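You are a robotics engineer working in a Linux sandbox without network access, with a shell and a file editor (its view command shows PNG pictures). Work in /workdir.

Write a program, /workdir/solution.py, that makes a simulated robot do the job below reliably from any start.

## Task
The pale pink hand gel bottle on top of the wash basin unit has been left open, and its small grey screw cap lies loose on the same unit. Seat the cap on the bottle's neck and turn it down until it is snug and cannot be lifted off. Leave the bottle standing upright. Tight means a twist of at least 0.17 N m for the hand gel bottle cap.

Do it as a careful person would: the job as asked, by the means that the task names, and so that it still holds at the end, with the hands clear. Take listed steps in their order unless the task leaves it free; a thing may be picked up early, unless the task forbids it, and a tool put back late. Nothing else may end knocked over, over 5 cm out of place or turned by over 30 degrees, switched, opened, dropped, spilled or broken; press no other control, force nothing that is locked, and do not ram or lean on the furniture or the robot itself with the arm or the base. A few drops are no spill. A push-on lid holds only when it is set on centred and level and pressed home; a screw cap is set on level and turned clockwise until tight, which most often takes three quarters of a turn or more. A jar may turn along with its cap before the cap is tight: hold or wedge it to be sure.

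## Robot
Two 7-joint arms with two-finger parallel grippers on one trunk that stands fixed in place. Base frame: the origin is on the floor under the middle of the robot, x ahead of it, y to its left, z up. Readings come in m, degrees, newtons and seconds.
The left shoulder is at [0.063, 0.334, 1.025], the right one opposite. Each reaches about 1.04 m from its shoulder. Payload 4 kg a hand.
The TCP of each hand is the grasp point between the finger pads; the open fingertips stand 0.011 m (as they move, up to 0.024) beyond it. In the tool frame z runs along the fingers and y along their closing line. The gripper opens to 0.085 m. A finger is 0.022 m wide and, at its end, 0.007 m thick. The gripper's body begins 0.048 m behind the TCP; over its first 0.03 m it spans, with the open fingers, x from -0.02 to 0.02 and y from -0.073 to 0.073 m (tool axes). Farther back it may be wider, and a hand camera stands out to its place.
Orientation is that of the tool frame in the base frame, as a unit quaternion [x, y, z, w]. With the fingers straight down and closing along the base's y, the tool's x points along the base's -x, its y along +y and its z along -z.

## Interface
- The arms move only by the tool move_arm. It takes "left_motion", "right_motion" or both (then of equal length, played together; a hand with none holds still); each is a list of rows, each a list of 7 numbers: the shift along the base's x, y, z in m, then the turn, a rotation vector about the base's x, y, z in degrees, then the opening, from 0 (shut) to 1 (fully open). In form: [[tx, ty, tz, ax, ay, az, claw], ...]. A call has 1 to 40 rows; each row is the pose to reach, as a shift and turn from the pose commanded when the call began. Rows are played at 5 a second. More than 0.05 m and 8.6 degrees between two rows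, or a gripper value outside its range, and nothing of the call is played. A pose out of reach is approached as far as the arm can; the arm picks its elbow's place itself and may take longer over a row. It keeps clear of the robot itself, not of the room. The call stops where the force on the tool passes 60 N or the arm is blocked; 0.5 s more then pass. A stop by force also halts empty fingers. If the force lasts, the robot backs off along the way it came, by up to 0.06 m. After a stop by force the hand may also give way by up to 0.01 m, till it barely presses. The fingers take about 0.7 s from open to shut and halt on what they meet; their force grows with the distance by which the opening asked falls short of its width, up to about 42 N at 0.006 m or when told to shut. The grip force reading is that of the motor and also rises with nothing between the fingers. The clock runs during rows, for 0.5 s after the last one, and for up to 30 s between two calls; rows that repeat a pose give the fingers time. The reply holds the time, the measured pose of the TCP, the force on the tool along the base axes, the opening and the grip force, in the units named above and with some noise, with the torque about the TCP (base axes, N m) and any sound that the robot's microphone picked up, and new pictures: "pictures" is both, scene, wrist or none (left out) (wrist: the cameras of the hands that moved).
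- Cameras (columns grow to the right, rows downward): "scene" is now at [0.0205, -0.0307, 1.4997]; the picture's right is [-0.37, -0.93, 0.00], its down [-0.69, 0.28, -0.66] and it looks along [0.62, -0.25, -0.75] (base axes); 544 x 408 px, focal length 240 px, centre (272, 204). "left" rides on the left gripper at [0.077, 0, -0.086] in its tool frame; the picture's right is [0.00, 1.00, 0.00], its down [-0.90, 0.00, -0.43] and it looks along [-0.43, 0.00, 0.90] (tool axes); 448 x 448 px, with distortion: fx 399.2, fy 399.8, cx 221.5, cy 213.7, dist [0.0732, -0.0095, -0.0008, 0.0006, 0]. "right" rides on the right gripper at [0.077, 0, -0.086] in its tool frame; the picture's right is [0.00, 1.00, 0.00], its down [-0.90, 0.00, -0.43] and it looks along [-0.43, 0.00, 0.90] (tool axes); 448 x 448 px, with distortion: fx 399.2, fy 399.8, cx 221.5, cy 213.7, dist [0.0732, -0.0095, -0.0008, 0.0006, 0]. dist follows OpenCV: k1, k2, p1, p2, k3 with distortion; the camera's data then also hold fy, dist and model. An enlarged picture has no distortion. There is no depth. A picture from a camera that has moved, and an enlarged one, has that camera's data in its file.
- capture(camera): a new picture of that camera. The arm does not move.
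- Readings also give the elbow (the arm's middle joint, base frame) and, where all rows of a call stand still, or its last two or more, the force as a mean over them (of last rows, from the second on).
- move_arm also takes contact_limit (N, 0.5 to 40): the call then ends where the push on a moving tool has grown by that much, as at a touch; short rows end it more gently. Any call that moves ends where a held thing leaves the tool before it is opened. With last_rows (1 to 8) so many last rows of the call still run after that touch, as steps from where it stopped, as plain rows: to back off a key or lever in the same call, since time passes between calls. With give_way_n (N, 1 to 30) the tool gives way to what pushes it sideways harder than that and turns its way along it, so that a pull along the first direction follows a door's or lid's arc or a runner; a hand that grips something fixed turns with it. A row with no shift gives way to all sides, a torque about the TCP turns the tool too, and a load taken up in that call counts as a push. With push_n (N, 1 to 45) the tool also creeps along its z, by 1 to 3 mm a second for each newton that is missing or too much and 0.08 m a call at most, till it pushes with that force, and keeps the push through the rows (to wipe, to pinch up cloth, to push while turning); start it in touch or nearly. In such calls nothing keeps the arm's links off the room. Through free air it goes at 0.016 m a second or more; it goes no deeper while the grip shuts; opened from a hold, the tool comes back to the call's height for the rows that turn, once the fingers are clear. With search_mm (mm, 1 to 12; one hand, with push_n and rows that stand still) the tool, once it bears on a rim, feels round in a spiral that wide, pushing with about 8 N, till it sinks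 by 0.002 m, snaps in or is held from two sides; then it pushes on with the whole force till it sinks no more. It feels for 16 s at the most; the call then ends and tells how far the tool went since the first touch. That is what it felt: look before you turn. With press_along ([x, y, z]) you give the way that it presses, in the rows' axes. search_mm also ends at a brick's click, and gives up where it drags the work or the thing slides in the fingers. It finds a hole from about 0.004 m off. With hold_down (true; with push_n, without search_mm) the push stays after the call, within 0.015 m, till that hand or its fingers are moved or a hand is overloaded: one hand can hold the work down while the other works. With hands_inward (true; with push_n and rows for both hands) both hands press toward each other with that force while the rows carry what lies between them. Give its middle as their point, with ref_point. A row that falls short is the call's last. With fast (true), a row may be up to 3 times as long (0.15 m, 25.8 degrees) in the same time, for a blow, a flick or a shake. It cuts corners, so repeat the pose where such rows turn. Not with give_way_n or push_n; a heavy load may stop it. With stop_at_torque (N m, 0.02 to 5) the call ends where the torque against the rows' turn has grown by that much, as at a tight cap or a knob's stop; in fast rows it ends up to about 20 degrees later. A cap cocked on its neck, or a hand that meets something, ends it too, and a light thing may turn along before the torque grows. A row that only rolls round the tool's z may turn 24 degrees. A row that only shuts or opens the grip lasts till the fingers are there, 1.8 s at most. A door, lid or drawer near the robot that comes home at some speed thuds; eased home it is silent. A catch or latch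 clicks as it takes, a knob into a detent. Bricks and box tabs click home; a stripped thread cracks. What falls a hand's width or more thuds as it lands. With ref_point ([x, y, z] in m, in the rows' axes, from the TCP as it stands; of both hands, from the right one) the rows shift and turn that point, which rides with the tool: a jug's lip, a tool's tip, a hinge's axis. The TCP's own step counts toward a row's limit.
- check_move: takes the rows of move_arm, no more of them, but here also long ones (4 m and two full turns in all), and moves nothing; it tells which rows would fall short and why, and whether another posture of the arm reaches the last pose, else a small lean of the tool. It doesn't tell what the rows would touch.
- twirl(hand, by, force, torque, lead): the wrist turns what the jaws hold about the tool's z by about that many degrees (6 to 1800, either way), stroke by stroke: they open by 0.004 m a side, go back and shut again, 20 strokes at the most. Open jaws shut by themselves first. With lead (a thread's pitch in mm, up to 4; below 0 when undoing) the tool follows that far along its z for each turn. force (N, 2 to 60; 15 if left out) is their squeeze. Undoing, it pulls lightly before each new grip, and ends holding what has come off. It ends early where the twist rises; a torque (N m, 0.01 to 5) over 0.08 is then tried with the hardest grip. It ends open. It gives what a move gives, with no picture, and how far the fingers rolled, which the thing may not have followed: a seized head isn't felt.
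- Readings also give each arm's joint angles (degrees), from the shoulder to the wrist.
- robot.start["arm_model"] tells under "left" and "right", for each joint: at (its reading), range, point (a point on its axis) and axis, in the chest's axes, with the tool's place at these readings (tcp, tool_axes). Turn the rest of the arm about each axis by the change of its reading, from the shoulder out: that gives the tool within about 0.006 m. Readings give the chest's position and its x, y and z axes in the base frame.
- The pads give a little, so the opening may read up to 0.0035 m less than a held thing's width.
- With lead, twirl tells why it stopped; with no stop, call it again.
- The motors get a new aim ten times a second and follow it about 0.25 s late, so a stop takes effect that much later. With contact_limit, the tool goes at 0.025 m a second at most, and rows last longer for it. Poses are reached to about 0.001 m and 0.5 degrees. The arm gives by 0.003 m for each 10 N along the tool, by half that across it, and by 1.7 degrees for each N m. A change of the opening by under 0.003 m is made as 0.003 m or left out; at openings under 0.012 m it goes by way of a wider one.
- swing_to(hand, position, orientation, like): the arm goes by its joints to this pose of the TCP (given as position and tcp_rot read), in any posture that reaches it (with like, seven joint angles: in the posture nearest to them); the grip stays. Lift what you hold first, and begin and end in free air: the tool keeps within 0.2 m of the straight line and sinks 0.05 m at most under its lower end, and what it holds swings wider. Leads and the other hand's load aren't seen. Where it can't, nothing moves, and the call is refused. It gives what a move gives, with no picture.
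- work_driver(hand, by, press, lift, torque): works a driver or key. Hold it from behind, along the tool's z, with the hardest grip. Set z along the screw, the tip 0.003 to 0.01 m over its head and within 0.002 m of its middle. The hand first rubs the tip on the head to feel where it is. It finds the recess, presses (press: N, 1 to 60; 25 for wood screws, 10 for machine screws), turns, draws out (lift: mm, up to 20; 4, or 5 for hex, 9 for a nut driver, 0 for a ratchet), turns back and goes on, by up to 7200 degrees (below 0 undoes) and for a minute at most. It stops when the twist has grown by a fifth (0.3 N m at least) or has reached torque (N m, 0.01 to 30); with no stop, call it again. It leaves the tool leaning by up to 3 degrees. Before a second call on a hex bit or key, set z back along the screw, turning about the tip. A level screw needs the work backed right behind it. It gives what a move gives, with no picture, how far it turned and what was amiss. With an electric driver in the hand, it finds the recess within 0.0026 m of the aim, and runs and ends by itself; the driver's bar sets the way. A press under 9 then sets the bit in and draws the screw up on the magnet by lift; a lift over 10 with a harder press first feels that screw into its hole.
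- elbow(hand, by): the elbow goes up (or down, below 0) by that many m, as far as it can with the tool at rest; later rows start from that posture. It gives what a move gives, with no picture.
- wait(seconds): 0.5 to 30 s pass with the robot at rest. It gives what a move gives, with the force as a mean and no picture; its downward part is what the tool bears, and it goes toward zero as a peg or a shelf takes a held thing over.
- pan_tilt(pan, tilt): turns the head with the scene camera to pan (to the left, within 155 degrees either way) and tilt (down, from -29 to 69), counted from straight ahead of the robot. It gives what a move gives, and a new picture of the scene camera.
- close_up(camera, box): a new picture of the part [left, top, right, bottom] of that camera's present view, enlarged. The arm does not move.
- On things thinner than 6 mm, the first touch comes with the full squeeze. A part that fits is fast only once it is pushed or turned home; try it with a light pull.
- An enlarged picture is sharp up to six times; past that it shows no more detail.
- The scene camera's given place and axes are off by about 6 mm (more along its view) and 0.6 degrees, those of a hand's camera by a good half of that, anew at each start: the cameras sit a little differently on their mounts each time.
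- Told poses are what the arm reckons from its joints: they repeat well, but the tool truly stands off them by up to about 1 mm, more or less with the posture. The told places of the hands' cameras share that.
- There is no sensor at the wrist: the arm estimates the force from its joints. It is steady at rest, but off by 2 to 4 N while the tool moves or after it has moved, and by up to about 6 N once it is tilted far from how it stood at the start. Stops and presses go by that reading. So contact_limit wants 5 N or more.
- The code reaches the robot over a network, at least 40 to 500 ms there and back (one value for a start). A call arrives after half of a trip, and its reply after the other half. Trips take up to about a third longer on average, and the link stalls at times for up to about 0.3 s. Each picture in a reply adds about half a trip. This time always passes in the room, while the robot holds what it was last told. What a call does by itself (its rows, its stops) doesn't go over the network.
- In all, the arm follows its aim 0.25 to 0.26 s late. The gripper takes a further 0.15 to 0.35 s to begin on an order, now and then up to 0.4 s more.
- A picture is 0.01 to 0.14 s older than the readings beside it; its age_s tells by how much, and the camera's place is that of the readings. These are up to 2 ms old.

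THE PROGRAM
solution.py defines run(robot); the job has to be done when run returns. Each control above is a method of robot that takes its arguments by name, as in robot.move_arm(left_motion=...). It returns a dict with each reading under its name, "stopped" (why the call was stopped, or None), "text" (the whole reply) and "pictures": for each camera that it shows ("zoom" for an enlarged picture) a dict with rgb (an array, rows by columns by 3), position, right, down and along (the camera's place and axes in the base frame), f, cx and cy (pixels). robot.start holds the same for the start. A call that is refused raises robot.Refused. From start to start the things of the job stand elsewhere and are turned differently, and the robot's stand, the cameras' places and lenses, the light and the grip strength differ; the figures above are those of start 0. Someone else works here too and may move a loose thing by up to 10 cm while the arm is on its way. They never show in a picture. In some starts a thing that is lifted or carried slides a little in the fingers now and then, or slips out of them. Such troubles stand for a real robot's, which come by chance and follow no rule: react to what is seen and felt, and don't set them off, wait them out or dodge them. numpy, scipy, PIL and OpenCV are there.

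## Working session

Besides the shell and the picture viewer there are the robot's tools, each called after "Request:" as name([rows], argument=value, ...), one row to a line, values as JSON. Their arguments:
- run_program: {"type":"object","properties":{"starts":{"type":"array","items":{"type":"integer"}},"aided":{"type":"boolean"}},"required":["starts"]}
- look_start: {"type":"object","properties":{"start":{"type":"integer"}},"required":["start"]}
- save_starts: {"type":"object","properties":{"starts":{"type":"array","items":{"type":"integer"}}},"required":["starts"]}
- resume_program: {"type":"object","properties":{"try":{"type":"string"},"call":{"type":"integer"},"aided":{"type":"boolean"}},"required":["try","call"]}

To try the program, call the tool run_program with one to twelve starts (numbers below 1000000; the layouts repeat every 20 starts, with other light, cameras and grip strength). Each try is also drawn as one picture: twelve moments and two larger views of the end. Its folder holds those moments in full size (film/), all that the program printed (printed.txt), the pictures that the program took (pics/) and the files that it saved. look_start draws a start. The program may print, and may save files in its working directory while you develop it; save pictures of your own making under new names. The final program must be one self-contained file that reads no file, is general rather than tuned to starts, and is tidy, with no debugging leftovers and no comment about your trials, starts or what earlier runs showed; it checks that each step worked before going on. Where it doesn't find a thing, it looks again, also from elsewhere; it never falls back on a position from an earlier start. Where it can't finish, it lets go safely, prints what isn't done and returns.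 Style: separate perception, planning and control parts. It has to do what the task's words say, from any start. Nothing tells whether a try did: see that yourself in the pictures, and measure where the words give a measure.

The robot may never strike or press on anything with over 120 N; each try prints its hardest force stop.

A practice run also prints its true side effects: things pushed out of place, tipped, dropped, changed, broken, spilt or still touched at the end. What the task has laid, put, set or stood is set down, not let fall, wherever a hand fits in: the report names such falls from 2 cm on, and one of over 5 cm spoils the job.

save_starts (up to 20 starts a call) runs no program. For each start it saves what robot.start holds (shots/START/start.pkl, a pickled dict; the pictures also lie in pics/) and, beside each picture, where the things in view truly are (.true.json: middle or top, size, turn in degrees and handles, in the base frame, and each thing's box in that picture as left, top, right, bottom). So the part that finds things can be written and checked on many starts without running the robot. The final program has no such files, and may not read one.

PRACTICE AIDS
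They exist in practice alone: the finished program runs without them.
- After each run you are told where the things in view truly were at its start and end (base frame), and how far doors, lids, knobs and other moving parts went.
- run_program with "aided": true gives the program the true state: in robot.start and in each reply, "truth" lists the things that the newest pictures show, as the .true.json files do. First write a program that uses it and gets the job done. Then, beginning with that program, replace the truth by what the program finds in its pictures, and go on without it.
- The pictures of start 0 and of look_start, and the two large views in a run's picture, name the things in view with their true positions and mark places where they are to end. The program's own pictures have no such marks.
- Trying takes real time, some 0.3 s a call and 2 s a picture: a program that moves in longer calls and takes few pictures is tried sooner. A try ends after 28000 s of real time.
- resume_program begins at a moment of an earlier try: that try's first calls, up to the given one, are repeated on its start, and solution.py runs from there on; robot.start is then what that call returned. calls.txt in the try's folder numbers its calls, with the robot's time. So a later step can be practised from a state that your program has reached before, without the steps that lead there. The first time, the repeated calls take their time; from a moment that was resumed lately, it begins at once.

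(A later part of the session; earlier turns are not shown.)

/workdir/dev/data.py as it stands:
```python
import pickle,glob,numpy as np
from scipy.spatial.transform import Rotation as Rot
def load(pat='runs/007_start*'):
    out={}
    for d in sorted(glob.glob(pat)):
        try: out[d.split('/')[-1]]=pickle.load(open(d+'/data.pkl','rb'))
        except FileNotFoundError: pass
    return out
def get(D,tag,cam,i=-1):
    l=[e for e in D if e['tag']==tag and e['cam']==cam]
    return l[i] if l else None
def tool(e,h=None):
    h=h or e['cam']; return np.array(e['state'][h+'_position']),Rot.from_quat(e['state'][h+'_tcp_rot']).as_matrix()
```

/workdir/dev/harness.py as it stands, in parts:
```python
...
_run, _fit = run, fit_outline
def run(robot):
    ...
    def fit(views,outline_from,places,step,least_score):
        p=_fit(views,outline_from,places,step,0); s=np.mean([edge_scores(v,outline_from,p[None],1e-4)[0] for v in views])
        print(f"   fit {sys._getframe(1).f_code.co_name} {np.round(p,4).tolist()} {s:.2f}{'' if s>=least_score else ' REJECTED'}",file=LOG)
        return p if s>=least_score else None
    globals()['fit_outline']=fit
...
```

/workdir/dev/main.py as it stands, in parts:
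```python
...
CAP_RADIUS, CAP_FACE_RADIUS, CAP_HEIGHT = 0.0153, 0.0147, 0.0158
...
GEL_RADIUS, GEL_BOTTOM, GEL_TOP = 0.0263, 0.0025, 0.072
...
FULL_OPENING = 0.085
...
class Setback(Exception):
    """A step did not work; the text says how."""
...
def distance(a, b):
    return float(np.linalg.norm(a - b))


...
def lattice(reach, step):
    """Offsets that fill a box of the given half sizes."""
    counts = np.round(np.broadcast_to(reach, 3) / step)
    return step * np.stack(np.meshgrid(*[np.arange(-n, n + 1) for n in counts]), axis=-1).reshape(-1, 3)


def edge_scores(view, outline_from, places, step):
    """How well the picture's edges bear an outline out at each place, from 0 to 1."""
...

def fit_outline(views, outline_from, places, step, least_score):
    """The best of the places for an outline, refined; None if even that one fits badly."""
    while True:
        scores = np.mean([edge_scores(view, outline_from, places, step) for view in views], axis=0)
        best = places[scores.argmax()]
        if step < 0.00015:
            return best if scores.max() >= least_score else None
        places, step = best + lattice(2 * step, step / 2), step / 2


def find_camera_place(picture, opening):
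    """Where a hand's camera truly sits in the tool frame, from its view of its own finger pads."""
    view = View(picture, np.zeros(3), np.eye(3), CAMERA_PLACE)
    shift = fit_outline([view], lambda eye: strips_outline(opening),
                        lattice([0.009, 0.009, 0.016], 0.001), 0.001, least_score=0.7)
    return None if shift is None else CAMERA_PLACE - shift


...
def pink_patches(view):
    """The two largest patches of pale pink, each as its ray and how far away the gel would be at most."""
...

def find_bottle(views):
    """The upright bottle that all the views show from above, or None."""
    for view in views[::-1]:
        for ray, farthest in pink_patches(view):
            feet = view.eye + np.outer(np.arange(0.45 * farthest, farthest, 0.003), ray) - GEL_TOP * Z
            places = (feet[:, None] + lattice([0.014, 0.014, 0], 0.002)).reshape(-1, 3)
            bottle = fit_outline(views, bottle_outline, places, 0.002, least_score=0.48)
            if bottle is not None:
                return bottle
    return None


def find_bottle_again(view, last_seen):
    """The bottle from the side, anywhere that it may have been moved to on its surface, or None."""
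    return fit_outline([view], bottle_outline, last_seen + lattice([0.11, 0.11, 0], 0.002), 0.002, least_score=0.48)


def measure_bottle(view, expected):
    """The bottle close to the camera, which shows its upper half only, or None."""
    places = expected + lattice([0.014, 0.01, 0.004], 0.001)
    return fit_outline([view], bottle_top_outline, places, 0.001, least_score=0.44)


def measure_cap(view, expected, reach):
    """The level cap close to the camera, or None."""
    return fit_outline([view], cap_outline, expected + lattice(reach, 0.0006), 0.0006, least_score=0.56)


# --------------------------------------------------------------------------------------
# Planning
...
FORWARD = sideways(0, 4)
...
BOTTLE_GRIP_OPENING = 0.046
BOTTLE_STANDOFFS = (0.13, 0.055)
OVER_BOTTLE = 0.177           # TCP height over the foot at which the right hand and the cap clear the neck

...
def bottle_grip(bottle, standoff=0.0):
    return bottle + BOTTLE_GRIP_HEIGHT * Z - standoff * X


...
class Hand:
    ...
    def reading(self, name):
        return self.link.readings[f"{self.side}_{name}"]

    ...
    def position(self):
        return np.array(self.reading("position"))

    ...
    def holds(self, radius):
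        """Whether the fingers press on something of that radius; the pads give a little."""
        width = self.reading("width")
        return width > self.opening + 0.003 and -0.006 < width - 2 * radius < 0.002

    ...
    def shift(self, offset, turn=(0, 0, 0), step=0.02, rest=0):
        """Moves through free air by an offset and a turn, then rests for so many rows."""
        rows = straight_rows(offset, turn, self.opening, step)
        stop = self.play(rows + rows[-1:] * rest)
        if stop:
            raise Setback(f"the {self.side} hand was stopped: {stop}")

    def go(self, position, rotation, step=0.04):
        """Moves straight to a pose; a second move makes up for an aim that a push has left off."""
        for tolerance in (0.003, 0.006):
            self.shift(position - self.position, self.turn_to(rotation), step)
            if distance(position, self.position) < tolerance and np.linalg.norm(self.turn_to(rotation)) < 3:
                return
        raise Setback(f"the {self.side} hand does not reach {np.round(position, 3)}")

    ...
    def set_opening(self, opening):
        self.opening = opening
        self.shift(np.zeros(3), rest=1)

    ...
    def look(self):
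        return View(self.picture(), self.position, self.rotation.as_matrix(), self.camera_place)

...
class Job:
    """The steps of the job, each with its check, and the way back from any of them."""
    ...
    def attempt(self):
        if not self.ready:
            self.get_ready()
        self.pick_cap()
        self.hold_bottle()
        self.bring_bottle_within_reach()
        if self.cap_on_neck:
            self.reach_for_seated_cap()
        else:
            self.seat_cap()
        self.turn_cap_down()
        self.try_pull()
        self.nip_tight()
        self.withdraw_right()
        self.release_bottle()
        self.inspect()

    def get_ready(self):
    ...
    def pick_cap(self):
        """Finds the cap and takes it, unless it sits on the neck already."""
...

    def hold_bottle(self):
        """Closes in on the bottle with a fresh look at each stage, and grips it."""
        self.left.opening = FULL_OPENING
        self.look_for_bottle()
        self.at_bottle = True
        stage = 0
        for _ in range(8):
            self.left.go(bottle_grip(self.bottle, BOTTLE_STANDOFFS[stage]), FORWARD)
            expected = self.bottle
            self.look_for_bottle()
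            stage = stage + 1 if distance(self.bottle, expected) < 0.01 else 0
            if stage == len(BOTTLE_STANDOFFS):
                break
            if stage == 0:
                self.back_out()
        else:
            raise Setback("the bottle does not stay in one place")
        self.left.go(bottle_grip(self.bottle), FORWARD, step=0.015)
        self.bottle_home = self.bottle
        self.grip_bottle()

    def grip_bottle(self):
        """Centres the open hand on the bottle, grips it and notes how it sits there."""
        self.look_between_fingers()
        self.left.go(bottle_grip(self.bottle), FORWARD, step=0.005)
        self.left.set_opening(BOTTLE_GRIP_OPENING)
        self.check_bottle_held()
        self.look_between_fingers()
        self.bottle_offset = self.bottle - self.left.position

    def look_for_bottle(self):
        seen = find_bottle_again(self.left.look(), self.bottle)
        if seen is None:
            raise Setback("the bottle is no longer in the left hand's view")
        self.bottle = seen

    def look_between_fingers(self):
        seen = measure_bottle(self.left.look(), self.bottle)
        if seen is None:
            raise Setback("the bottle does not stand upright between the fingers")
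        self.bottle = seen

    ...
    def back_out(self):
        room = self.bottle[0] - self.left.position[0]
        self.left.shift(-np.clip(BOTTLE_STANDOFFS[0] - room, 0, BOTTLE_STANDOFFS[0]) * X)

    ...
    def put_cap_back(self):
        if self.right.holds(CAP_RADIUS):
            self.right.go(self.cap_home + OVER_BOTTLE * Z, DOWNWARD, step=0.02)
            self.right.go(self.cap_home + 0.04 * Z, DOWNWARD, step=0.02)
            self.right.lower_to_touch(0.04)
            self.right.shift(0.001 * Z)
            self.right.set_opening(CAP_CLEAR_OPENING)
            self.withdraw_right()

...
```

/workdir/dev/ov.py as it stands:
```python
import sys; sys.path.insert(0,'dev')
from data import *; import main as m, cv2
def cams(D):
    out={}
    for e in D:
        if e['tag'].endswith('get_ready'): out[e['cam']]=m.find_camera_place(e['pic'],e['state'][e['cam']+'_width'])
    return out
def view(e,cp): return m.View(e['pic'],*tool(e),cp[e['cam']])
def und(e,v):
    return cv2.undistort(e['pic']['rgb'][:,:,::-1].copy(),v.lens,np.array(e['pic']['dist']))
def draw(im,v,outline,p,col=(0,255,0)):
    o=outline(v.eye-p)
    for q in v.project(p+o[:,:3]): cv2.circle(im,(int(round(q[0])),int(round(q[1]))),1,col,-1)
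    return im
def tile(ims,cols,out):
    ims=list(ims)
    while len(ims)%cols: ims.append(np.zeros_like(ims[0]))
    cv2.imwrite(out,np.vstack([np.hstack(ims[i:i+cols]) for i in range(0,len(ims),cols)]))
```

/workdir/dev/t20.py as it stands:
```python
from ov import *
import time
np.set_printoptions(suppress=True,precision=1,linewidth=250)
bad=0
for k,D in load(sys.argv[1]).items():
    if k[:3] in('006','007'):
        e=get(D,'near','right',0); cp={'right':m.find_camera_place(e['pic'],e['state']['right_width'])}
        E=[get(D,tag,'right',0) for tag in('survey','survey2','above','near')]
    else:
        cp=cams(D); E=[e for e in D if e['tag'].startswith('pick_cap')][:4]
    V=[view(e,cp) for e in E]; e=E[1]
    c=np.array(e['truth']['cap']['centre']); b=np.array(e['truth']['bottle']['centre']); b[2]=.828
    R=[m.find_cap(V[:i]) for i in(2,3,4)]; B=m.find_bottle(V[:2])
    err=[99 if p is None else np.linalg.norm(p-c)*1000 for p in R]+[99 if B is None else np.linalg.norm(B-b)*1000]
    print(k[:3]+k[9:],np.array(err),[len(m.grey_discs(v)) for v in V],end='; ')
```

```bash
cd /workdir && python - <<'E'
p='dev/main.py'; s=open(p).read()
def rep(a,b):
    global s
    assert s.count(a)==1,(s.count(a),a); s=s.replace(a,b)
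a=s.index('def fit_outline('); b=s.index('def find_camera_place')
s=s[:a]+'''def refine(views, outline_from, places, step):
    """The score and the place of an outline's best fit, searched from coarse to fine."""
    while True:
        scores = np.mean([edge_scores(view, outline_from, places, step) for view in views], axis=0)
        best = places[scores.argmax()]
        if step < 0.00015:
            return scores.max(), best
        places, step = best + lattice(2 * step, step / 2), step / 2


def fit_outline(views, outline_from, regions, step, least_score):
    """The best place for an outline in any of the regions; None if even that one fits badly."""
    score, place = max((refine(views, outline_from, places, step) for places in regions),
                       key=lambda fit: fit[0], default=(0, None))
    return place if score >= least_score else None


'''+s[b:]
rep('''                        lattice([0.009, 0.009, 0.016], 0.001), 0.001, least_score=0.7)''',
    '''                        [lattice([0.009, 0.009, 0.016], 0.001)], 0.001, least_score=0.7)''')
a=s.index('def find_bottle(views):'); b=s.index('# ---',a)
s=s[:a]+'''def find_bottle(views):
    """The upright bottle that all the views show from above, or None."""
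    regions = []
    for view in views:
        for ray, farthest in pink_patches(view):
            feet = view.eye + np.outer(np.arange(0.45 * farthest, farthest, 0.003), ray) - GEL_TOP * Z
            regions.append((feet[:, None] + lattice([0.014, 0.014, 0], 0.002)).reshape(-1, 3))
    return fit_outline(views, bottle_outline, regions, 0.002, least_score=0.48)


def find_bottle_again(view, last_seen):
    """The bottle from the side, where it was or anywhere that it may have been moved to, or None."""
    regions = [last_seen + lattice([0.008, 0.008, 0.006], 0.002)]
    regions += [last_seen + ahead * X + lattice([0.016, 0.11, 0.002], 0.002) for ahead in np.arange(-0.096, 0.1, 0.032)]
    return fit_outline([view], bottle_outline, regions, 0.002, least_score=0.48)


def measure_bottle(view, expected):
    """The bottle close to the camera, which shows its upper half only, or None."""
    region = expected + lattice([0.014, 0.01, 0.004], 0.001)
    return fit_outline([view], bottle_top_outline, [region], 0.001, least_score=0.44)


def measure_cap(view, expected, reach):
    """The level cap close to the camera, or None."""
    return fit_outline([view], cap_outline, [expected + lattice(reach, 0.0006)], 0.0006, least_score=0.56)


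'''+s[b:]
rep("BOTTLE_STANDOFFS = (0.13, 0.055)\n","FAR_STANDOFF, NEAR_STANDOFF = 0.16, 0.055\n")
a=s.index('    def hold_bottle(self):'); b=s.index('    def grip_bottle')
s=s[:a]+'''    def hold_bottle(self):
        """Closes in on the bottle, each time only after two looks agree on its place, and grips it."""
        self.left.opening = FULL_OPENING
        self.at_bottle = True
        self.left.go(bottle_grip(self.bottle, FAR_STANDOFF), FORWARD)
        close = False
        for _ in range(6):
            if self.bottle_has_moved():
                self.back_out()
                standoff = max(FAR_STANDOFF, self.bottle[0] - self.left.position[0] - 0.03)
                self.left.go(bottle_grip(self.bottle, standoff), FORWARD)
                close = False
            elif not close:
                self.left.go(bottle_grip(self.bottle, NEAR_STANDOFF), FORWARD, step=0.02)
                close = True
            else:
                self.left.go(bottle_grip(self.bottle), FORWARD, step=0.015)
                self.bottle_home = self.bottle
                self.grip_bottle()
                return
        raise Setback("the bottle does not stay in one place")

    def bottle_has_moved(self):
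        expected = self.bottle
        seen = find_bottle_again(self.left.look(), expected)
        if seen is None:
            raise Setback("the bottle is no longer in the left hand's view")
        self.bottle = seen
        return distance(seen, expected) > 0.012

'''+s[b:]
a=s.index('    def look_for_bottle(self):'); b=s.index('    def look_between_fingers')
s=s[:a]+s[b:]
rep("-np.clip(BOTTLE_STANDOFFS[0] - room, 0, BOTTLE_STANDOFFS[0]) * X","-np.clip(FAR_STANDOFF - room, 0, FAR_STANDOFF) * X")
rep('''            self.get_ready()
        self.pick_cap()
''','''            self.get_ready()
        if not self.right.holds(CAP_RADIUS):
            self.pick_cap()
''')
rep('''        if self.right.holds(CAP_RADIUS):
            self.right.go(self.cap_home + OVER''','''        if self.right.holds(CAP_RADIUS) and distance(self.cap_home, self.bottle) > 0.07:
            self.right.go(self.cap_home + OVER''')
open(p,'w').write(s)
p='dev/harness.py'; s=open(p).read()
rep('''        p=_fit(views,outline_from,places,step,0); s=''','''        p=_fit(views,outline_from,places,step,0)
        if p is None: return p
        s=''')
open(p,'w').write(s)
E
cat > dev/t22.py <<'E'
from ov import *
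import time
np.set_printoptions(suppress=True,precision=2,linewidth=250)
R={0:[],1:[],2:[]}; rng=np.random.default_rng(0); t=time.time(); n=0
for k,D in load('runs/01[04]_start*').items():
    cp=cams(D); E=[e for e in D if 'look_for_bottle' in e['tag']][-3:]
    for i,e in enumerate(E):
        v=view(e,cp); b=np.array(e['truth']['bottle']['centre']); b[2]=.828; F=[]
        for d in([.003,.002,.004],[rng.uniform(.02,.1),rng.uniform(-.03,.03),.002],[-rng.uniform(.02,.1),rng.uniform(-.03,.03),.004]):
            p=m.find_bottle_again(v,b+d); n+=1; F.append(99 if p is None else np.linalg.norm(p-b)*1000)
        R[i].append(F)
for i in R:
    A=np.array(R[i]); print(i,np.sort(A,0)[-3:].T)
print((time.time()-t)/n)
E
python dev/t22.py;  python dev/t20.py 'runs/01[04]_start*'
```

```text
0 [[2.68 2.88 3.91]
 [2.75 2.93 3.94]
 [3.97 4.34 6.44]]
1 [[ 1.4   1.8   3.35]
 [ 1.79  1.86  3.25]
 [ 1.55  3.31 99.  ]]
2 [[1.77 1.93 3.05]
 [1.7  1.94 3.04]
 [1.71 1.92 3.11]]
1.0906235803152629
01012 [4.4 3.3 1.5 2. ] [1, 1, 1, 2]; 01024 [2.7 2.9 1.  1.7] [1, 3, 2, 1]; 01025 [3.8 4.6 4.4 3.4] [1, 2, 1, 1]; 01026 [6.  3.2 3.6 4.8] [1, 2, 2, 1]; 01027 [6.5 6.1 2.9 2.8] [1, 1, 1, 1]; 01029 [ 3.9  4.1 99.   4.9] [1, 1, 1, 0]; 01030 [2.9 3.  3.7 2.7] [1, 1, 1, 1]; 01031 [1.9 1.7 3.7 2.5] [1, 1, 2, 2]; 01032 [3.1 3.3 2.9 3.6] [1, 1, 2, 1]; 01033 [3.6 3.6 3.6 6. ] [1, 2, 1, 1]; 01034 [2.  1.2 1.1 2.1] [1, 1, 1, 1]; 01035 [1.2 2.3 1.  0.9] [1, 1, 2, 1]; 014121 [1.1 0.8 1.2 2.3] [1, 1, 1, 1]; 014122 [1.7 2.4 0.8 2.6] [1, 1, 1, 1]; 014123 [3.4 3.3 2.6 2.4] [2, 1, 1, 2]; 014127 [3.2 3.  2.4 4. ] [1, 1, 1, 1]; 014128 [2.7 2.7 3.  2.7] [1, 1, 1, 2]; 014133 [1.3 1.7 0.8 2.5] [1, 1, 3, 1]; 014138 [2.5 3.2 2.9 3.2] [2, 1, 1, 1]; 014139 [3.5 6.3 3.6 1.8] [1, 1, 1, 1]; 014143 [2.3 1.5 1.  2.2] [1, 1, 1,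 1]; 014152 [3.9 3.8 1.8 5.3] [1, 1, 1, 1]; 014157 [1.7 1.5 2.3 0.9] [1, 1, 1, 1]; 01429 [3.7 4.1 2.9 4.2] [1, 1, 2, 1]; 
```

```bash
cd /workdir && cat > dev/t23.py <<'E'
import re,glob,sys,numpy as np
for d in sorted(glob.glob(sys.argv[1])):
    seq=[];bs=[]
    for l in open(d+'/log.txt'):
        g=re.search(r'^(\d+) t(\d+) (\S+) \S+ ([rl])\[(.*?)\].* w([\d.]+) .*b\[(.*?)\]y(-?\d+)t(\d+) c\[(.*?)\]y(-?\d+)t(\d+)',l)
        if not g: continue
        p,b,c=[np.array(eval(g[i])) for i in(5,7,10)]; w=float(g[6])
        if g[4]=='r' and abs(w-.0304)<.002 and g[3].startswith(('pick_cap','seat_cap')):
            o=(c-p)*1000
            if not seq or np.abs(o-seq[-1][1]).max()>2.2 or int(g[12])>seq[-1][2]+1: seq.append((g[1]+g[3][:4],o,int(g[12])))
        if g[4]=='l' and 'carry' in g[3] and int(g[9])>0: bs.append(g[1]+':t'+g[9])
    print(d[5:].replace('start',''),*[f"{n}({o[0]:.0f},{o[2]:.0f},t{t})" for n,o,t in seq],*bs)
E
python dev/t23.py 'runs/01[04]_start*'
```

```text
010_12 20pick(-1,-24,t0) 21pick(-0,-20,t0) 22pick(-0,-17,t0)
010_24 20pick(0,-24,t0) 73:t1 74:t1
010_25 19pick(2,-22,t0) 32:t1 33:t1 34:t1
010_26 19pick(-0,-23,t0)
010_27 20pick(1,-25,t0) 42seat(1,-21,t0)
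010_29
010_30 20pick(-2,-24,t0)
010_31 19pick(1,-23,t0) 33seat(1,-19,t0)
010_32 19pick(1,-21,t0)
010_33 20pick(-3,-24,t0)
010_34 20pick(-0,-24,t0)
010_35 20pick(-0,-23,t0)
014_121 20pick(-2,-24,t0) 41seat(-2,-20,t0) 46seat(-1,-17,t0) 74:t1 75:t1
014_122 20pick(-0,-24,t0)
014_123 20pick(-1,-22,t0)
014_127 20pick(1,-24,t0) 22pick(0,-21,t0)
014_128 19pick(-1,-23,t0)
014_133 20pick(0,-24,t0) 64:t1
014_138 20pick(-2,-24,t0)
014_139 20pick(-2,-24,t0)
014_143 20pick(0,-23,t0)
014_152 20pick(0,-24,t0) 33:t1 34:t1 35:t1
014_157 20pick(-0,-24,t0)
014_29 20pick(-1,-24,t0)
```

```bash
cd /workdir && cat > dev/faults.py <<'E'

# ---- fault injection (development only) ----
_run2 = run
def run(robot):
    fault=FAULTS.get(tuple(robot.start['left_position']))
    print('FAULT',fault)
    done=[]
    def once(method,action,after=False):
        orig=getattr(Job,method)
        def wrapped(self,*a,**k):
            if not after and method not in done: done.append(method); action(self)
            r=orig(self,*a,**k)
            if after and method not in done: done.append(method); action(self)
            return r
        setattr(Job,method,wrapped)
    def fail(self): raise Setback('injected')
    def drop(self):
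        self.right.set_opening(0.036); self.right.shift(np.zeros(3),rest=3); self.right.set_opening(0.0)
    def moved(d):
        def f(self): self.bottle=self.bottle+d
        return f
    def off(d):
        def f(self): self.right.shift(np.array(d))
        return f
    kind,*arg=fault or ['none']
    if kind=='fail': once(arg[0],fail,after=True)
    if kind=='drop': once(arg[0],drop,after=True)
    if kind=='moved': once('hold_bottle',moved(np.array(arg[0])))
    if kind=='off': once('line_up_cap',off(arg[0]),after=True)
    _run2(robot)
E
cat > dev/mkfault.py <<'E'
import pickle,sys
plan=eval(sys.argv[1])
T={tuple(pickle.load(open(f'shots/{k}/start.pkl','rb'))['left_position']):v for k,v in plan.items()}
open('solution.py','w').write(open('dev/main.py').read()+open('dev/harness.py').read()+f'\nFAULTS={T!r}\n'+open('dev/faults.py').read())
E
python dev/mkfault.py "{100:('drop','pick_cap'),101:('drop','line_up_cap'),102:('moved',[0.09,0.01,0]),103:('moved',[-0.07,-0.02,0]),104:('off',[0.004,0.002,0]),105:('fail','line_up_cap'),106:('fail','turn_cap_down'),107:('off',[-0.006,0.005,0])}"; python -c "import solution"
```

```text
(no output)
```

Request:
run_program(starts=[100,101,102,103,104,105,106,107], aided=true)

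```text
start 100: the program ran to its end; ended at 145 s after 101 calls; force stops 0; side effects: sanitiser/cap tipped; picture: runs/015_start100/film.png
truly, at the start (base frame, m): hand gel bottle middle [0.622, -0.045, 0.894], turned 80.0 degrees; hand gel bottle cap middle [0.52, -0.055, 0.836], turned 180.0 degrees; washing machine start button middle [0.414, 0.358, 0.76], slid to -0.0 (shut 0.0, open 0.002)
truly, at the end (base frame, m): 
truly, parts that move: washing machine start button slides from 0 (shut) to 2 (open) mm: -0 at the start, -0 to -0 on the way, -0 at the end; hot basin tap turns from 0 (shut) to 150 (open) degrees: 0 at the start, 0 to 0 on the way, 0 at the end; yellow toothbrush button slides from 0 (shut) to 3 (open) mm: -0 at the start, -0 to -0 on the way, -0 at the end
FAULT ('drop', 'pick_cap')
Setback: the cap slipped out.
Setback: the cap is nowhere to be seen standing upright.
Setback: the cap is nowhere to be seen standing upright.
Setback: the cap is nowhere to be seen standing upright.
Not done: the cap is not known to be tight on the bottle.

start 101: the program ran to its end; ended at 222 s after 123 calls; force stops 0; side effects: none; picture: runs/015_start101/film.png
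truly, at the start (base frame, m): hand gel bottle middle [0.669, 0.052, 0.894], turned 152.0 degrees; hand gel bottle cap middle [0.52, 0.045, 0.836], turned 180.0 degrees; washing machine start button middle [0.414, 0.458, 0.76], slid to -0.0 (shut 0.0, open 0.002); wheeled storage box middle [0.72, 0.584, 1.027], turned 180.0 degrees
truly, at the end (base frame, m): hand gel bottle middle [0.67, 0.053, 0.895], turned 152.0 degrees; hand gel bottle cap middle [0.67, 0.053, 0.957], turned -113.0 degrees; hot basin tap middle [0.8, -0.175, 0.945], turned to 0.0 degrees (shut 0.0, open 150.0); night oil bottle cap middle [0.865, 0.041, 0.936], turned -80.0 degrees; nail brush middle [0.875, -0.049, 0.841], turned -100.0 degrees; night oil bottle middle [0.865, 0.041, 0.884], turned -80.0 degrees; cold basin tap middle [0.8, -0.377, 0.945], turned to 0.0 degrees (shut 0.0, open 150.0); basin plug middle [0.615, -0.352, 0.73], turned 180.0 degrees; yellow toothbrush button middle [0.915, -0.018, 0.95], slid to -0.0 (shut 0.0, open 0.003); toothbrush beaker middle [0.915, -0.119, 0.881], turned -90.0 degrees; toothpaste tube middle [0.931, -0.131, 0.924], turned -90.0 degrees; electric toothbrush middle [0.93, -0.024, 0.96], turned -110.0 degrees; face wash tube middle [0.925, -0.287, 0.917], turned -110.0 degrees; cleansing water bottle cap middle [0.95, 0.056, 1.007], turned -80.0 degrees; cleansing water bottle middle [0.95, 0.056, 0.92], turned -80.0 degrees
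truly, parts that move: washing machine start button slides from 0 (shut) to 2 (open) mm: -0 at the start, -0 to -0 on the way, -0 at the end; hot basin tap turns from 0 (shut) to 150 (open) degrees: 0 at the start, 0 to 0 on the way, 0 at the end; yellow toothbrush button slides from 0 (shut) to 3 (open) mm: -0 at the start, -0 to -0 on the way, -0 at the end; cold basin tap turns from 0 (shut) to 150 (open) degrees: 0 at the start, 0 to 0 on the way, 0 at the end
FAULT ('drop', 'line_up_cap')
Setback: the cap slipped out.
Done: the cap is tight on the upright bottle.

start 102: the program ran to its end; ended at 139 s after 87 calls; force stops 0; side effects: none; picture: runs/015_start102/film.png
truly, at the start (base frame, m): hand gel bottle middle [0.722, 0.008, 0.894], turned -167.0 degrees; hand gel bottle cap middle [0.57, -0.005, 0.836], turned 180.0 degrees
truly, at the end (base frame, m): hand gel bottle middle [0.723, 0.009, 0.895], turned -169.0 degrees; hand gel bottle cap middle [0.723, 0.009, 0.957], turned -92.0 degrees; hot basin tap middle [0.85, -0.225, 0.945], turned to 0.0 degrees (shut 0.0, open 150.0); night oil bottle cap middle [0.915, -0.009, 0.936], turned -80.0 degrees; basin plug middle [0.665, -0.402, 0.73], turned 180.0 degrees; nail brush middle [0.925, -0.099, 0.841], turned -100.0 degrees; night oil bottle middle [0.915, -0.009, 0.884], turned -80.0 degrees; cold basin tap middle [0.85, -0.427, 0.945], turned to 0.0 degrees (shut 0.0, open 150.0); yellow toothbrush button middle [0.965, -0.068, 0.95], slid to -0.0 (shut 0.0, open 0.003); toothbrush beaker middle [0.965, -0.169, 0.881], turned -90.0 degrees; toothpaste tube middle [0.981, -0.181, 0.924], turned -90.0 degrees; electric toothbrush middle [0.98, -0.074, 0.96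], turned -110.0 degrees
truly, parts that move: hot basin tap turns from 0 (shut) to 150 (open) degrees: 0 at the start, 0 to 0 on the way, 0 at the end; washing machine start button slides from 0 (shut) to 2 (open) mm: -0 at the start, -0 to -0 on the way, -0 at the end; yellow toothbrush button slides from 0 (shut) to 3 (open) mm: -0 at the start, -0 to -0 on the way, -0 at the end; cold basin tap turns from 0 (shut) to 150 (open) degrees: 0 at the start, 0 to 0 on the way, 0 at the end
FAULT ('moved', [0.09, 0.01, 0])
Done: the cap is tight on the upright bottle.

start 103: the program ran to its end; ended at 162 s after 80 calls; force stops 0; side effects: none; picture: runs/015_start103/film.png
truly, at the start (base frame, m): hand gel bottle middle [0.605, 0.058, 0.894], turned -172.0 degrees; hand gel bottle cap middle [0.52, 0.045, 0.836], turned -180.0 degrees; hot basin tap middle [0.8, -0.175, 0.945], turned to 0.0 degrees (shut 0.0, open 150.0); basin plug middle [0.615, -0.352, 0.73], turned -180.0 degrees
truly, at the end (base frame, m): hand gel bottle middle [0.605, 0.058, 0.895], turned -172.0 degrees; hand gel bottle cap middle [0.605, 0.058, 0.957], turned -90.0 degrees; hot basin tap middle [0.8, -0.175, 0.945], turned to 0.0 degrees (shut 0.0, open 150.0); night oil bottle cap middle [0.865, 0.042, 0.936], turned -80.0 degrees; nail brush middle [0.875, -0.049, 0.841], turned -100.0 degrees; night oil bottle middle [0.865, 0.042, 0.884], turned -80.0 degrees; cold basin tap middle [0.8, -0.377, 0.945], turned to 0.0 degrees (shut 0.0, open 150.0); basin plug middle [0.615, -0.352, 0.73], turned -180.0 degrees; yellow toothbrush button middle [0.915, -0.018, 0.95], slid to -0.0 (shut 0.0, open 0.003); toothbrush beaker middle [0.915, -0.118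, 0.881], turned -90.0 degrees; toothpaste tube middle [0.931, -0.13, 0.924], turned -90.0 degrees; electric toothbrush middle [0.93, -0.023, 0.96], turned -110.0 degrees; face wash tube middle [0.925, -0.287, 0.917], turned -110.0 degrees; cleansing water bottle cap middle [0.95, 0.056, 1.007], turned -80.0 degrees; cleansing water bottle middle [0.95, 0.056, 0.92], turned -80.0 degrees
truly, parts that move: hot basin tap turns from 0 (shut) to 150 (open) degrees: 0 at the start, 0 to 0 on the way, 0 at the end; yellow toothbrush button slides from 0 (shut) to 3 (open) mm: -0 at the start, -0 to -0 on the way, -0 at the end; cold basin tap turns from 0 (shut) to 150 (open) degrees: 0 at the start, 0 to 0 on the way, 0 at the end
FAULT ('moved', [-0.07, -0.02, 0])
Done: the cap is tight on the upright bottle.

start 104: the program ran to its end; ended at 144 s after 80 calls; force stops 0; side effects: none; picture: runs/015_start104/film.png
truly, at the start (base frame, m): hand gel bottle middle [0.671, 0.001, 0.894], turned 160.0 degrees; hand gel bottle cap middle [0.57, -0.005, 0.836], turned 180.0 degrees; hot basin tap middle [0.85, -0.225, 0.945], turned to 0.0 degrees (shut 0.0, open 150.0)
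truly, at the end (base frame, m): hand gel bottle middle [0.671, 0.002, 0.895], turned 160.0 degrees; hand gel bottle cap middle [0.671, 0.002, 0.957], turned -90.0 degrees; hot basin tap middle [0.85, -0.225, 0.945], turned to 0.0 degrees (shut 0.0, open 150.0); night oil bottle cap middle [0.915, -0.009, 0.936], turned -80.0 degrees; basin plug middle [0.665, -0.402, 0.73], turned 180.0 degrees; cold basin tap middle [0.85, -0.427, 0.945], turned to 0.0 degrees (shut 0.0, open 150.0); nail brush middle [0.925, -0.099, 0.841], turned -100.0 degrees; night oil bottle middle [0.915, -0.009, 0.884], turned -80.0 degrees; yellow toothbrush button middle [0.965, -0.068, 0.95], slid to -0.0 (shut 0.0, open 0.003); toothbrush beaker middle [0.965, -0.169, 0.881], turned -90.0 degrees; toothpaste tube middle [0.981, -0.181, 0.924], turned -90.0 degrees; electric toothbrush middle [0.98, -0.074, 0.96], turned -110.0 degrees; face wash tube middle [0.975, -0.337, 0.917], turned -110.0 degrees; cleansing water bottle cap middle [1.0, 0.006, 1.007], turned -80.0 degrees
truly, parts that move: hot basin tap turns from 0 (shut) to 150 (open) degrees: 0 at the start, 0 to 0 on the way, 0 at the end; washing machine start button slides from 0 (shut) to 2 (open) mm: -0 at the start, -0 to -0 on the way, -0 at the end; yellow toothbrush button slides from 0 (shut) to 3 (open) mm: -0 at the start, -0 to -0 on the way, -0 at the end; cold basin tap turns from 0 (shut) to 150 (open) degrees: 0 at the start, 0 to 0 on the way, 0 at the end
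FAULT ('off', [0.004, 0.002, 0])
Done: the cap is tight on the upright bottle.

start 105: the program ran to its end; ended at 239 s after 132 calls; force stops 0; side effects: none; picture: runs/015_start105/film.png
truly, at the start (base frame, m): hand gel bottle middle [0.638, 0.002, 0.894], turned 92.0 degrees; hand gel bottle cap middle [0.52, -0.005, 0.836], turned 180.0 degrees; washing machine start button middle [0.414, 0.408, 0.76], slid to -0.0 (shut 0.0, open 0.002)
truly, at the end (base frame, m): hand gel bottle middle [0.639, 0.001, 0.895], turned 92.0 degrees; hand gel bottle cap middle [0.639, 0.001, 0.957], turned -90.0 degrees; hot basin tap middle [0.8, -0.225, 0.945], turned to 0.0 degrees (shut 0.0, open 150.0); night oil bottle cap middle [0.865, -0.009, 0.936], turned -80.0 degrees; nail brush middle [0.875, -0.099, 0.841], turned -100.0 degrees; night oil bottle middle [0.865, -0.009, 0.884], turned -80.0 degrees; yellow toothbrush button middle [0.915, -0.068, 0.95], slid to -0.0 (shut 0.0, open 0.003); cold basin tap middle [0.8, -0.427, 0.945], turned to 0.0 degrees (shut 0.0, open 150.0); toothbrush beaker middle [0.915, -0.169, 0.881], turned -90.0 degrees; toothpaste tube middle [0.931, -0.181, 0.924], turned -90.0 degrees; electric toothbrush middle [0.93, -0.074, 0.96], turned -110.0 degrees; basin plug middle [0.615, -0.402, 0.73], turned 180.0 degrees; face wash tube middle [0.925, -0.337, 0.917], turned -110.0 degrees; cleansing water bottle cap middle [0.95, 0.006, 1.007], turned -80.0 degrees; cleansing water bottle middle [0.95, 0.006, 0.92], turned -80.0 degrees
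truly, parts that move: washing machine start button slides from 0 (shut) to 2 (open) mm: -0 at the start, -0 to -0 on the way, -0 at the end; hot basin tap turns from 0 (shut) to 150 (open) degrees: 0 at the start, 0 to 0 on the way, 0 at the end; yellow toothbrush button slides from 0 (shut) to 3 (open) mm: -0 at the start, -0 to -0 on the way, -0 at the end; cold basin tap turns from 0 (shut) to 150 (open) degrees: 0 at the start, 0 to 0 on the way, 0 at the end
FAULT ('fail', 'line_up_cap')
Setback: injected.
Done: the cap is tight on the upright bottle.

start 106: the program ran to its end; ended at 200 s after 124 calls; force stops 0; side effects: none; picture: runs/015_start106/film.png
truly, at the start (base frame, m): hand gel bottle middle [0.671, 0.002, 0.894], turned -84.0 degrees; hand gel bottle cap middle [0.57, -0.005, 0.836], turned 180.0 degrees; washing machine start button middle [0.464, 0.408, 0.76], slid to -0.0 (shut 0.0, open 0.002)
truly, at the end (base frame, m): hand gel bottle middle [0.671, 0.002, 0.895], turned -85.0 degrees; hand gel bottle cap middle [0.671, 0.002, 0.957], turned -91.0 degrees; hot basin tap middle [0.85, -0.225, 0.945], turned to 0.0 degrees (shut 0.0, open 150.0); night oil bottle cap middle [0.915, -0.009, 0.936], turned -80.0 degrees; basin plug middle [0.665, -0.402, 0.73], turned 180.0 degrees; nail brush middle [0.925, -0.099, 0.841], turned -100.0 degrees; cold basin tap middle [0.85, -0.427, 0.945], turned to 0.0 degrees (shut 0.0, open 150.0); night oil bottle middle [0.915, -0.009, 0.884], turned -80.0 degrees; yellow toothbrush button middle [0.965, -0.068, 0.95], slid to -0.0 (shut 0.0, open 0.003); toothbrush beaker middle [0.965, -0.169, 0.881], turned -90.0 degrees; toothpaste tube middle [0.981,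 -0.181, 0.924], turned -90.0 degrees; electric toothbrush middle [0.98, -0.074, 0.96], turned -110.0 degrees; face wash tube middle [0.975, -0.337, 0.917], turned -110.0 degrees; cleansing water bottle cap middle [1.0, 0.006, 1.007], turned -80.0 degrees
truly, parts that move: washing machine start button slides from 0 (shut) to 2 (open) mm: -0 at the start, -0 to -0 on the way, -0 at the end; hot basin tap turns from 0 (shut) to 150 (open) degrees: 0 at the start, 0 to 0 on the way, 0 at the end; yellow toothbrush button slides from 0 (shut) to 3 (open) mm: -0 at the start, -0 to -0 on the way, -0 at the end; cold basin tap turns from 0 (shut) to 150 (open) degrees: 0 at the start, 0 to 0 on the way, 0 at the end
FAULT ('fail', 'turn_cap_down')
Setback: injected.
Done: the cap is tight on the upright bottle.

start 107: the program ran to its end; ended at 158 s after 91 calls; force stops 0; side effects: none; picture: runs/015_start107/film.png
truly, at the start (base frame, m): hand gel bottle middle [0.638, 0.003, 0.894], turned -127.0 degrees; hand gel bottle cap middle [0.52, -0.005, 0.836], turned 180.0 degrees
truly, at the end (base frame, m): hand gel bottle middle [0.638, 0.002, 0.895], turned -128.0 degrees; hand gel bottle cap middle [0.638, 0.002, 0.957], turned -91.0 degrees; hot basin tap middle [0.8, -0.225, 0.945], turned to 0.0 degrees (shut 0.0, open 150.0); night oil bottle cap middle [0.865, -0.009, 0.936], turned -80.0 degrees; nail brush middle [0.875, -0.099, 0.841], turned -100.0 degrees; night oil bottle middle [0.865, -0.009, 0.884], turned -80.0 degrees; yellow toothbrush button middle [0.915, -0.068, 0.95], slid to -0.0 (shut 0.0, open 0.003); cold basin tap middle [0.8, -0.427, 0.945], turned to 0.0 degrees (shut 0.0, open 150.0); toothbrush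 beaker middle [0.915, -0.169, 0.881], turned -90.0 degrees; toothpaste tube middle [0.931, -0.181, 0.924], turned -90.0 degrees; electric toothbrush middle [0.93, -0.074, 0.96], turned -110.0 degrees; basin plug middle [0.615, -0.402, 0.73], turned 180.0 degrees; face wash tube middle [0.925, -0.337, 0.917], turned -110.0 degrees; cleansing water bottle cap middle [0.95, 0.006, 1.007], turned -80.0 degrees; cleansing water bottle middle [0.95, 0.006, 0.92], turned -80.0 degrees
truly, parts that move: hot basin tap turns from 0 (shut) to 150 (open) degrees: 0 at the start, 0 to 0 on the way, 0 at the end; washing machine start button slides from 0 (shut) to 2 (open) mm: -0 at the start, -0 to -0 on the way, -0 at the end; yellow toothbrush button slides from 0 (shut) to 3 (open) mm: -0 at the start, -0 to -0 on the way, -0 at the end; cold basin tap turns from 0 (shut) to 150 (open) degrees: 0 at the start, 0 to 0 on the way, 0 at the end
FAULT ('off', [-0.006, 0.005, 0])
Done: the cap is tight on the upright bottle.
```

```bash
cd /workdir && cat > dev/probe.py <<'E'

# ---- tightness probe (development only) ----
_nip=Job.nip_tight
def nip(self):
    _nip(self)
    R=self.link
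    def state():
        T={t['name']:t for t in R.robot.capture(camera='left')['truth']}
        return T['hand gel bottle cap']['yaw']-T['hand gel bottle']['yaw']
    def tq(): return self.right.reading('ft_torque')[2],self.left.reading('ft_torque')[2]
    a=tq(); self.right.set_opening(0.045); z=tq(); y0=state()
    print('released by',round(a[0]-z[0],2),round(z[1]-a[1],2))
    self.right.set_opening(0.0); z=tq()
    for name,turn,n in(('undo',1.5,12),('redo',-1.5,14)):
        out=[]
        for _ in range(n):
            self.right.shift(np.zeros(3),turn=turn*Z,rest=2); a=tq()
            out.append(f"{state()-y0:.0f}:{a[0]-z[0]:.2f}/{z[1]-a[1]:.2f}")
        print(name,*out)
Job.nip_tight=nip
E
cat dev/main.py dev/harness.py dev/probe.py > solution.py; python -c "import solution"
```

```text
(no output)
```

Request:
run_program(starts=[33,34,108], aided=true)

```text
start 33: the program ran to its end; ended at 171 s after 135 calls; force stops 0; side effects: none; picture: runs/016_start33/film.png
truly, at the start (base frame, m): hand gel bottle middle [0.672, 0.058, 0.894], turned -178.0 degrees; hand gel bottle cap middle [0.57, 0.045, 0.836], turned 180.0 degrees
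truly, at the end (base frame, m): hand gel bottle middle [0.672, 0.058, 0.895], turned -178.0 degrees; hand gel bottle cap middle [0.672, 0.058, 0.957], turned -90.0 degrees; hot basin tap middle [0.85, -0.175, 0.945], turned to 0.0 degrees (shut 0.0, open 150.0); basin plug middle [0.665, -0.352, 0.73], turned 180.0 degrees; night oil bottle cap middle [0.915, 0.041, 0.936], turned -80.0 degrees; cold basin tap middle [0.85, -0.377, 0.945], turned to 0.0 degrees (shut 0.0, open 150.0); nail brush middle [0.925, -0.049, 0.841], turned -100.0 degrees; night oil bottle middle [0.915, 0.041, 0.884], turned -80.0 degrees; yellow toothbrush button middle [0.965, -0.018, 0.95], slid to -0.0 (shut 0.0, open 0.003); toothbrush beaker middle [0.965, -0.119, 0.881], turned -90.0 degrees; toothpaste tube middle [0.981, -0.131, 0.924], turned -90.0 degrees
truly, parts that move: washing machine start button slides from 0 (shut) to 2 (open) mm: -0 at the start, -0 to -0 on the way, -0 at the end; hot basin tap turns from 0 (shut) to 150 (open) degrees: 0 at the start, 0 to 0 on the way, 0 at the end; yellow toothbrush button slides from 0 (shut) to 3 (open) mm: -0 at the start, -0 to -0 on the way, -0 at the end; cold basin tap turns from 0 (shut) to 150 (open) degrees: 0 at the start, 0 to 0 on the way, 0 at the end
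released by 0.41 0.52
undo -1:-0.23/-0.10 1:-0.33/-0.16 3:-0.24/-0.14 4:-0.30/-0.16 5:-0.26/-0.17 7:-0.22/-0.15 9:-0.34/-0.17 10:-0.14/-0.13 12:-0.22/-0.08 13:-0.13/-0.09 15:-0.19/-0.05 16:-0.27/-0.02
redo 16:0.27/0.25 15:0.19/0.27 13:0.30/0.31 12:0.32/0.31 10:0.36/0.34 9:0.31/0.34 8:0.20/0.38 6:0.31/0.37 5:0.42/0.40 3:0.28/0.40 2:0.38/0.41 0:0.31/0.41 -1:0.41/0.47 -1:0.41/0.46
Done: the cap is tight on the upright bottle.

start 34: the program ran to its end; ended at 211 s after 136 calls; force stops 0; side effects: none; picture: runs/016_start34/film.png
truly, at the start (base frame, m): hand gel bottle middle [0.606, 0.053, 0.894], turned -103.0 degrees; hand gel bottle cap middle [0.52, 0.045, 0.836], turned 180.0 degrees; washing machine start button middle [0.414, 0.458, 0.76], slid to -0.0 (shut 0.0, open 0.002)
truly, at the end (base frame, m): hand gel bottle middle [0.607, 0.053, 0.895], turned -103.0 degrees; hand gel bottle cap middle [0.607, 0.053, 0.957], turned -90.0 degrees; hot basin tap middle [0.8, -0.175, 0.945], turned to 0.0 degrees (shut 0.0, open 150.0); night oil bottle cap middle [0.865, 0.041, 0.936], turned -80.0 degrees; nail brush middle [0.875, -0.049, 0.841], turned -100.0 degrees; night oil bottle middle [0.865, 0.041, 0.884], turned -80.0 degrees; cold basin tap middle [0.8, -0.377, 0.945], turned to 0.0 degrees (shut 0.0, open 150.0); basin plug middle [0.615, -0.352, 0.73], turned 180.0 degrees; yellow toothbrush button middle [0.915, -0.018, 0.95], slid to -0.0 (shut 0.0, open 0.003); toothbrush beaker middle [0.915, -0.119, 0.881], turned -90.0 degrees; toothpaste tube middle [0.931, -0.131, 0.924], turned -90.0 degrees; electric toothbrush middle [0.93, -0.024, 0.96], turned -110.0 degrees; face wash tube middle [0.925, -0.287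, 0.917], turned -110.0 degrees; cleansing water bottle cap middle [0.95, 0.056, 1.007], turned -80.0 degrees; cleansing water bottle middle [0.95, 0.056, 0.92], turned -80.0 degrees
truly, parts that move: washing machine start button slides from 0 (shut) to 2 (open) mm: -0 at the start, -0 to -0 on the way, -0 at the end; hot basin tap turns from 0 (shut) to 150 (open) degrees: 0 at the start, 0 to 0 on the way, 0 at the end; yellow toothbrush button slides from 0 (shut) to 3 (open) mm: -0 at the start, -0 to -0 on the way, -0 at the end; cold basin tap turns from 0 (shut) to 150 (open) degrees: 0 at the start, 0 to 0 on the way, 0 at the end
released by 0.41 0.56
undo 1:-0.25/-0.19 2:-0.23/-0.20 4:-0.19/-0.20 6:-0.16/-0.19 7:-0.19/-0.18 8:-0.20/-0.20 10:-0.18/-0.16 12:-0.17/-0.13 13:-0.18/-0.13 14:-0.17/-0.11 16:-0.13/-0.10 18:-0.08/-0.08
redo 17:0.24/0.17 15:0.23/0.16 14:0.26/0.17 13:0.29/0.20 11:0.32/0.21 10:0.31/0.22 8:0.31/0.25 7:0.30/0.30 5:0.33/0.31 4:0.35/0.30 2:0.32/0.32 1:0.34/0.32 0:0.42/0.42 -1:0.73/0.79
Done: the cap is tight on the upright bottle.

start 108: the program ran to its end; ended at 189 s after 135 calls; force stops 0; side effects: none; picture: runs/016_start108/film.png
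truly, at the start (base frame, m): hand gel bottle middle [0.667, 0.053, 0.894], turned -53.0 degrees; hand gel bottle cap middle [0.52, 0.045, 0.836], turned 180.0 degrees
truly, at the end (base frame, m): hand gel bottle middle [0.666, 0.052, 0.895], turned -52.0 degrees; hand gel bottle cap middle [0.666, 0.052, 0.957], turned -90.0 degrees; hot basin tap middle [0.8, -0.175, 0.945], turned to 0.0 degrees (shut 0.0, open 150.0); night oil bottle cap middle [0.865, 0.041, 0.936], turned -80.0 degrees; nail brush middle [0.875, -0.049, 0.841], turned -100.0 degrees; night oil bottle middle [0.865, 0.041, 0.884], turned -80.0 degrees; cold basin tap middle [0.8, -0.377, 0.945], turned to 0.0 degrees (shut 0.0, open 150.0); basin plug middle [0.615, -0.352, 0.73], turned 180.0 degrees; yellow toothbrush button middle [0.915, -0.018, 0.95], slid to -0.0 (shut 0.0, open 0.003); toothbrush beaker middle [0.915, -0.119, 0.881], turned -90.0 degrees; toothpaste tube middle [0.931, -0.131, 0.924], turned -90.0 degrees; electric toothbrush middle [0.93, -0.024, 0.96], turned -110.0 degrees; face wash tube middle [0.925, -0.287, 0.917], turned -110.0 degrees; cleansing water bottle cap middle [0.95, 0.056, 1.007], turned -80.0 degrees; cleansing water bottle middle [0.95, 0.056, 0.92], turned -80.0 degrees
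truly, parts that move: hot basin tap turns from 0 (shut) to 150 (open) degrees: 0 at the start, 0 to 0 on the way, 0 at the end; yellow toothbrush button slides from 0 (shut) to 3 (open) mm: -0 at the start, -0 to -0 on the way, -0 at the end; cold basin tap turns from 0 (shut) to 150 (open) degrees: 0 at the start, 0 to 0 on the way, 0 at the end
released by 0.5 0.46
undo 0:-0.34/-0.28 1:-0.17/-0.31 3:-0.22/-0.30 5:-0.14/-0.31 6:-0.25/-0.33 7:-0.27/-0.32 9:-0.29/-0.28 10:-0.41/-0.26 12:-0.31/-0.23 13:-0.13/-0.22 15:-0.18/-0.22 16:-0.20/-0.20
redo 17:0.08/0.14 15:0.26/0.20 14:0.30/0.22 12:0.34/0.27 11:0.28/0.31 9:0.38/0.27 8:0.37/0.29 7:0.34/0.31 5:0.49/0.32 4:0.53/0.30 2:0.44/0.30 1:0.35/0.30 -1:0.21/0.32 -1:0.43/0.68
Done: the cap is tight on the upright bottle.
```

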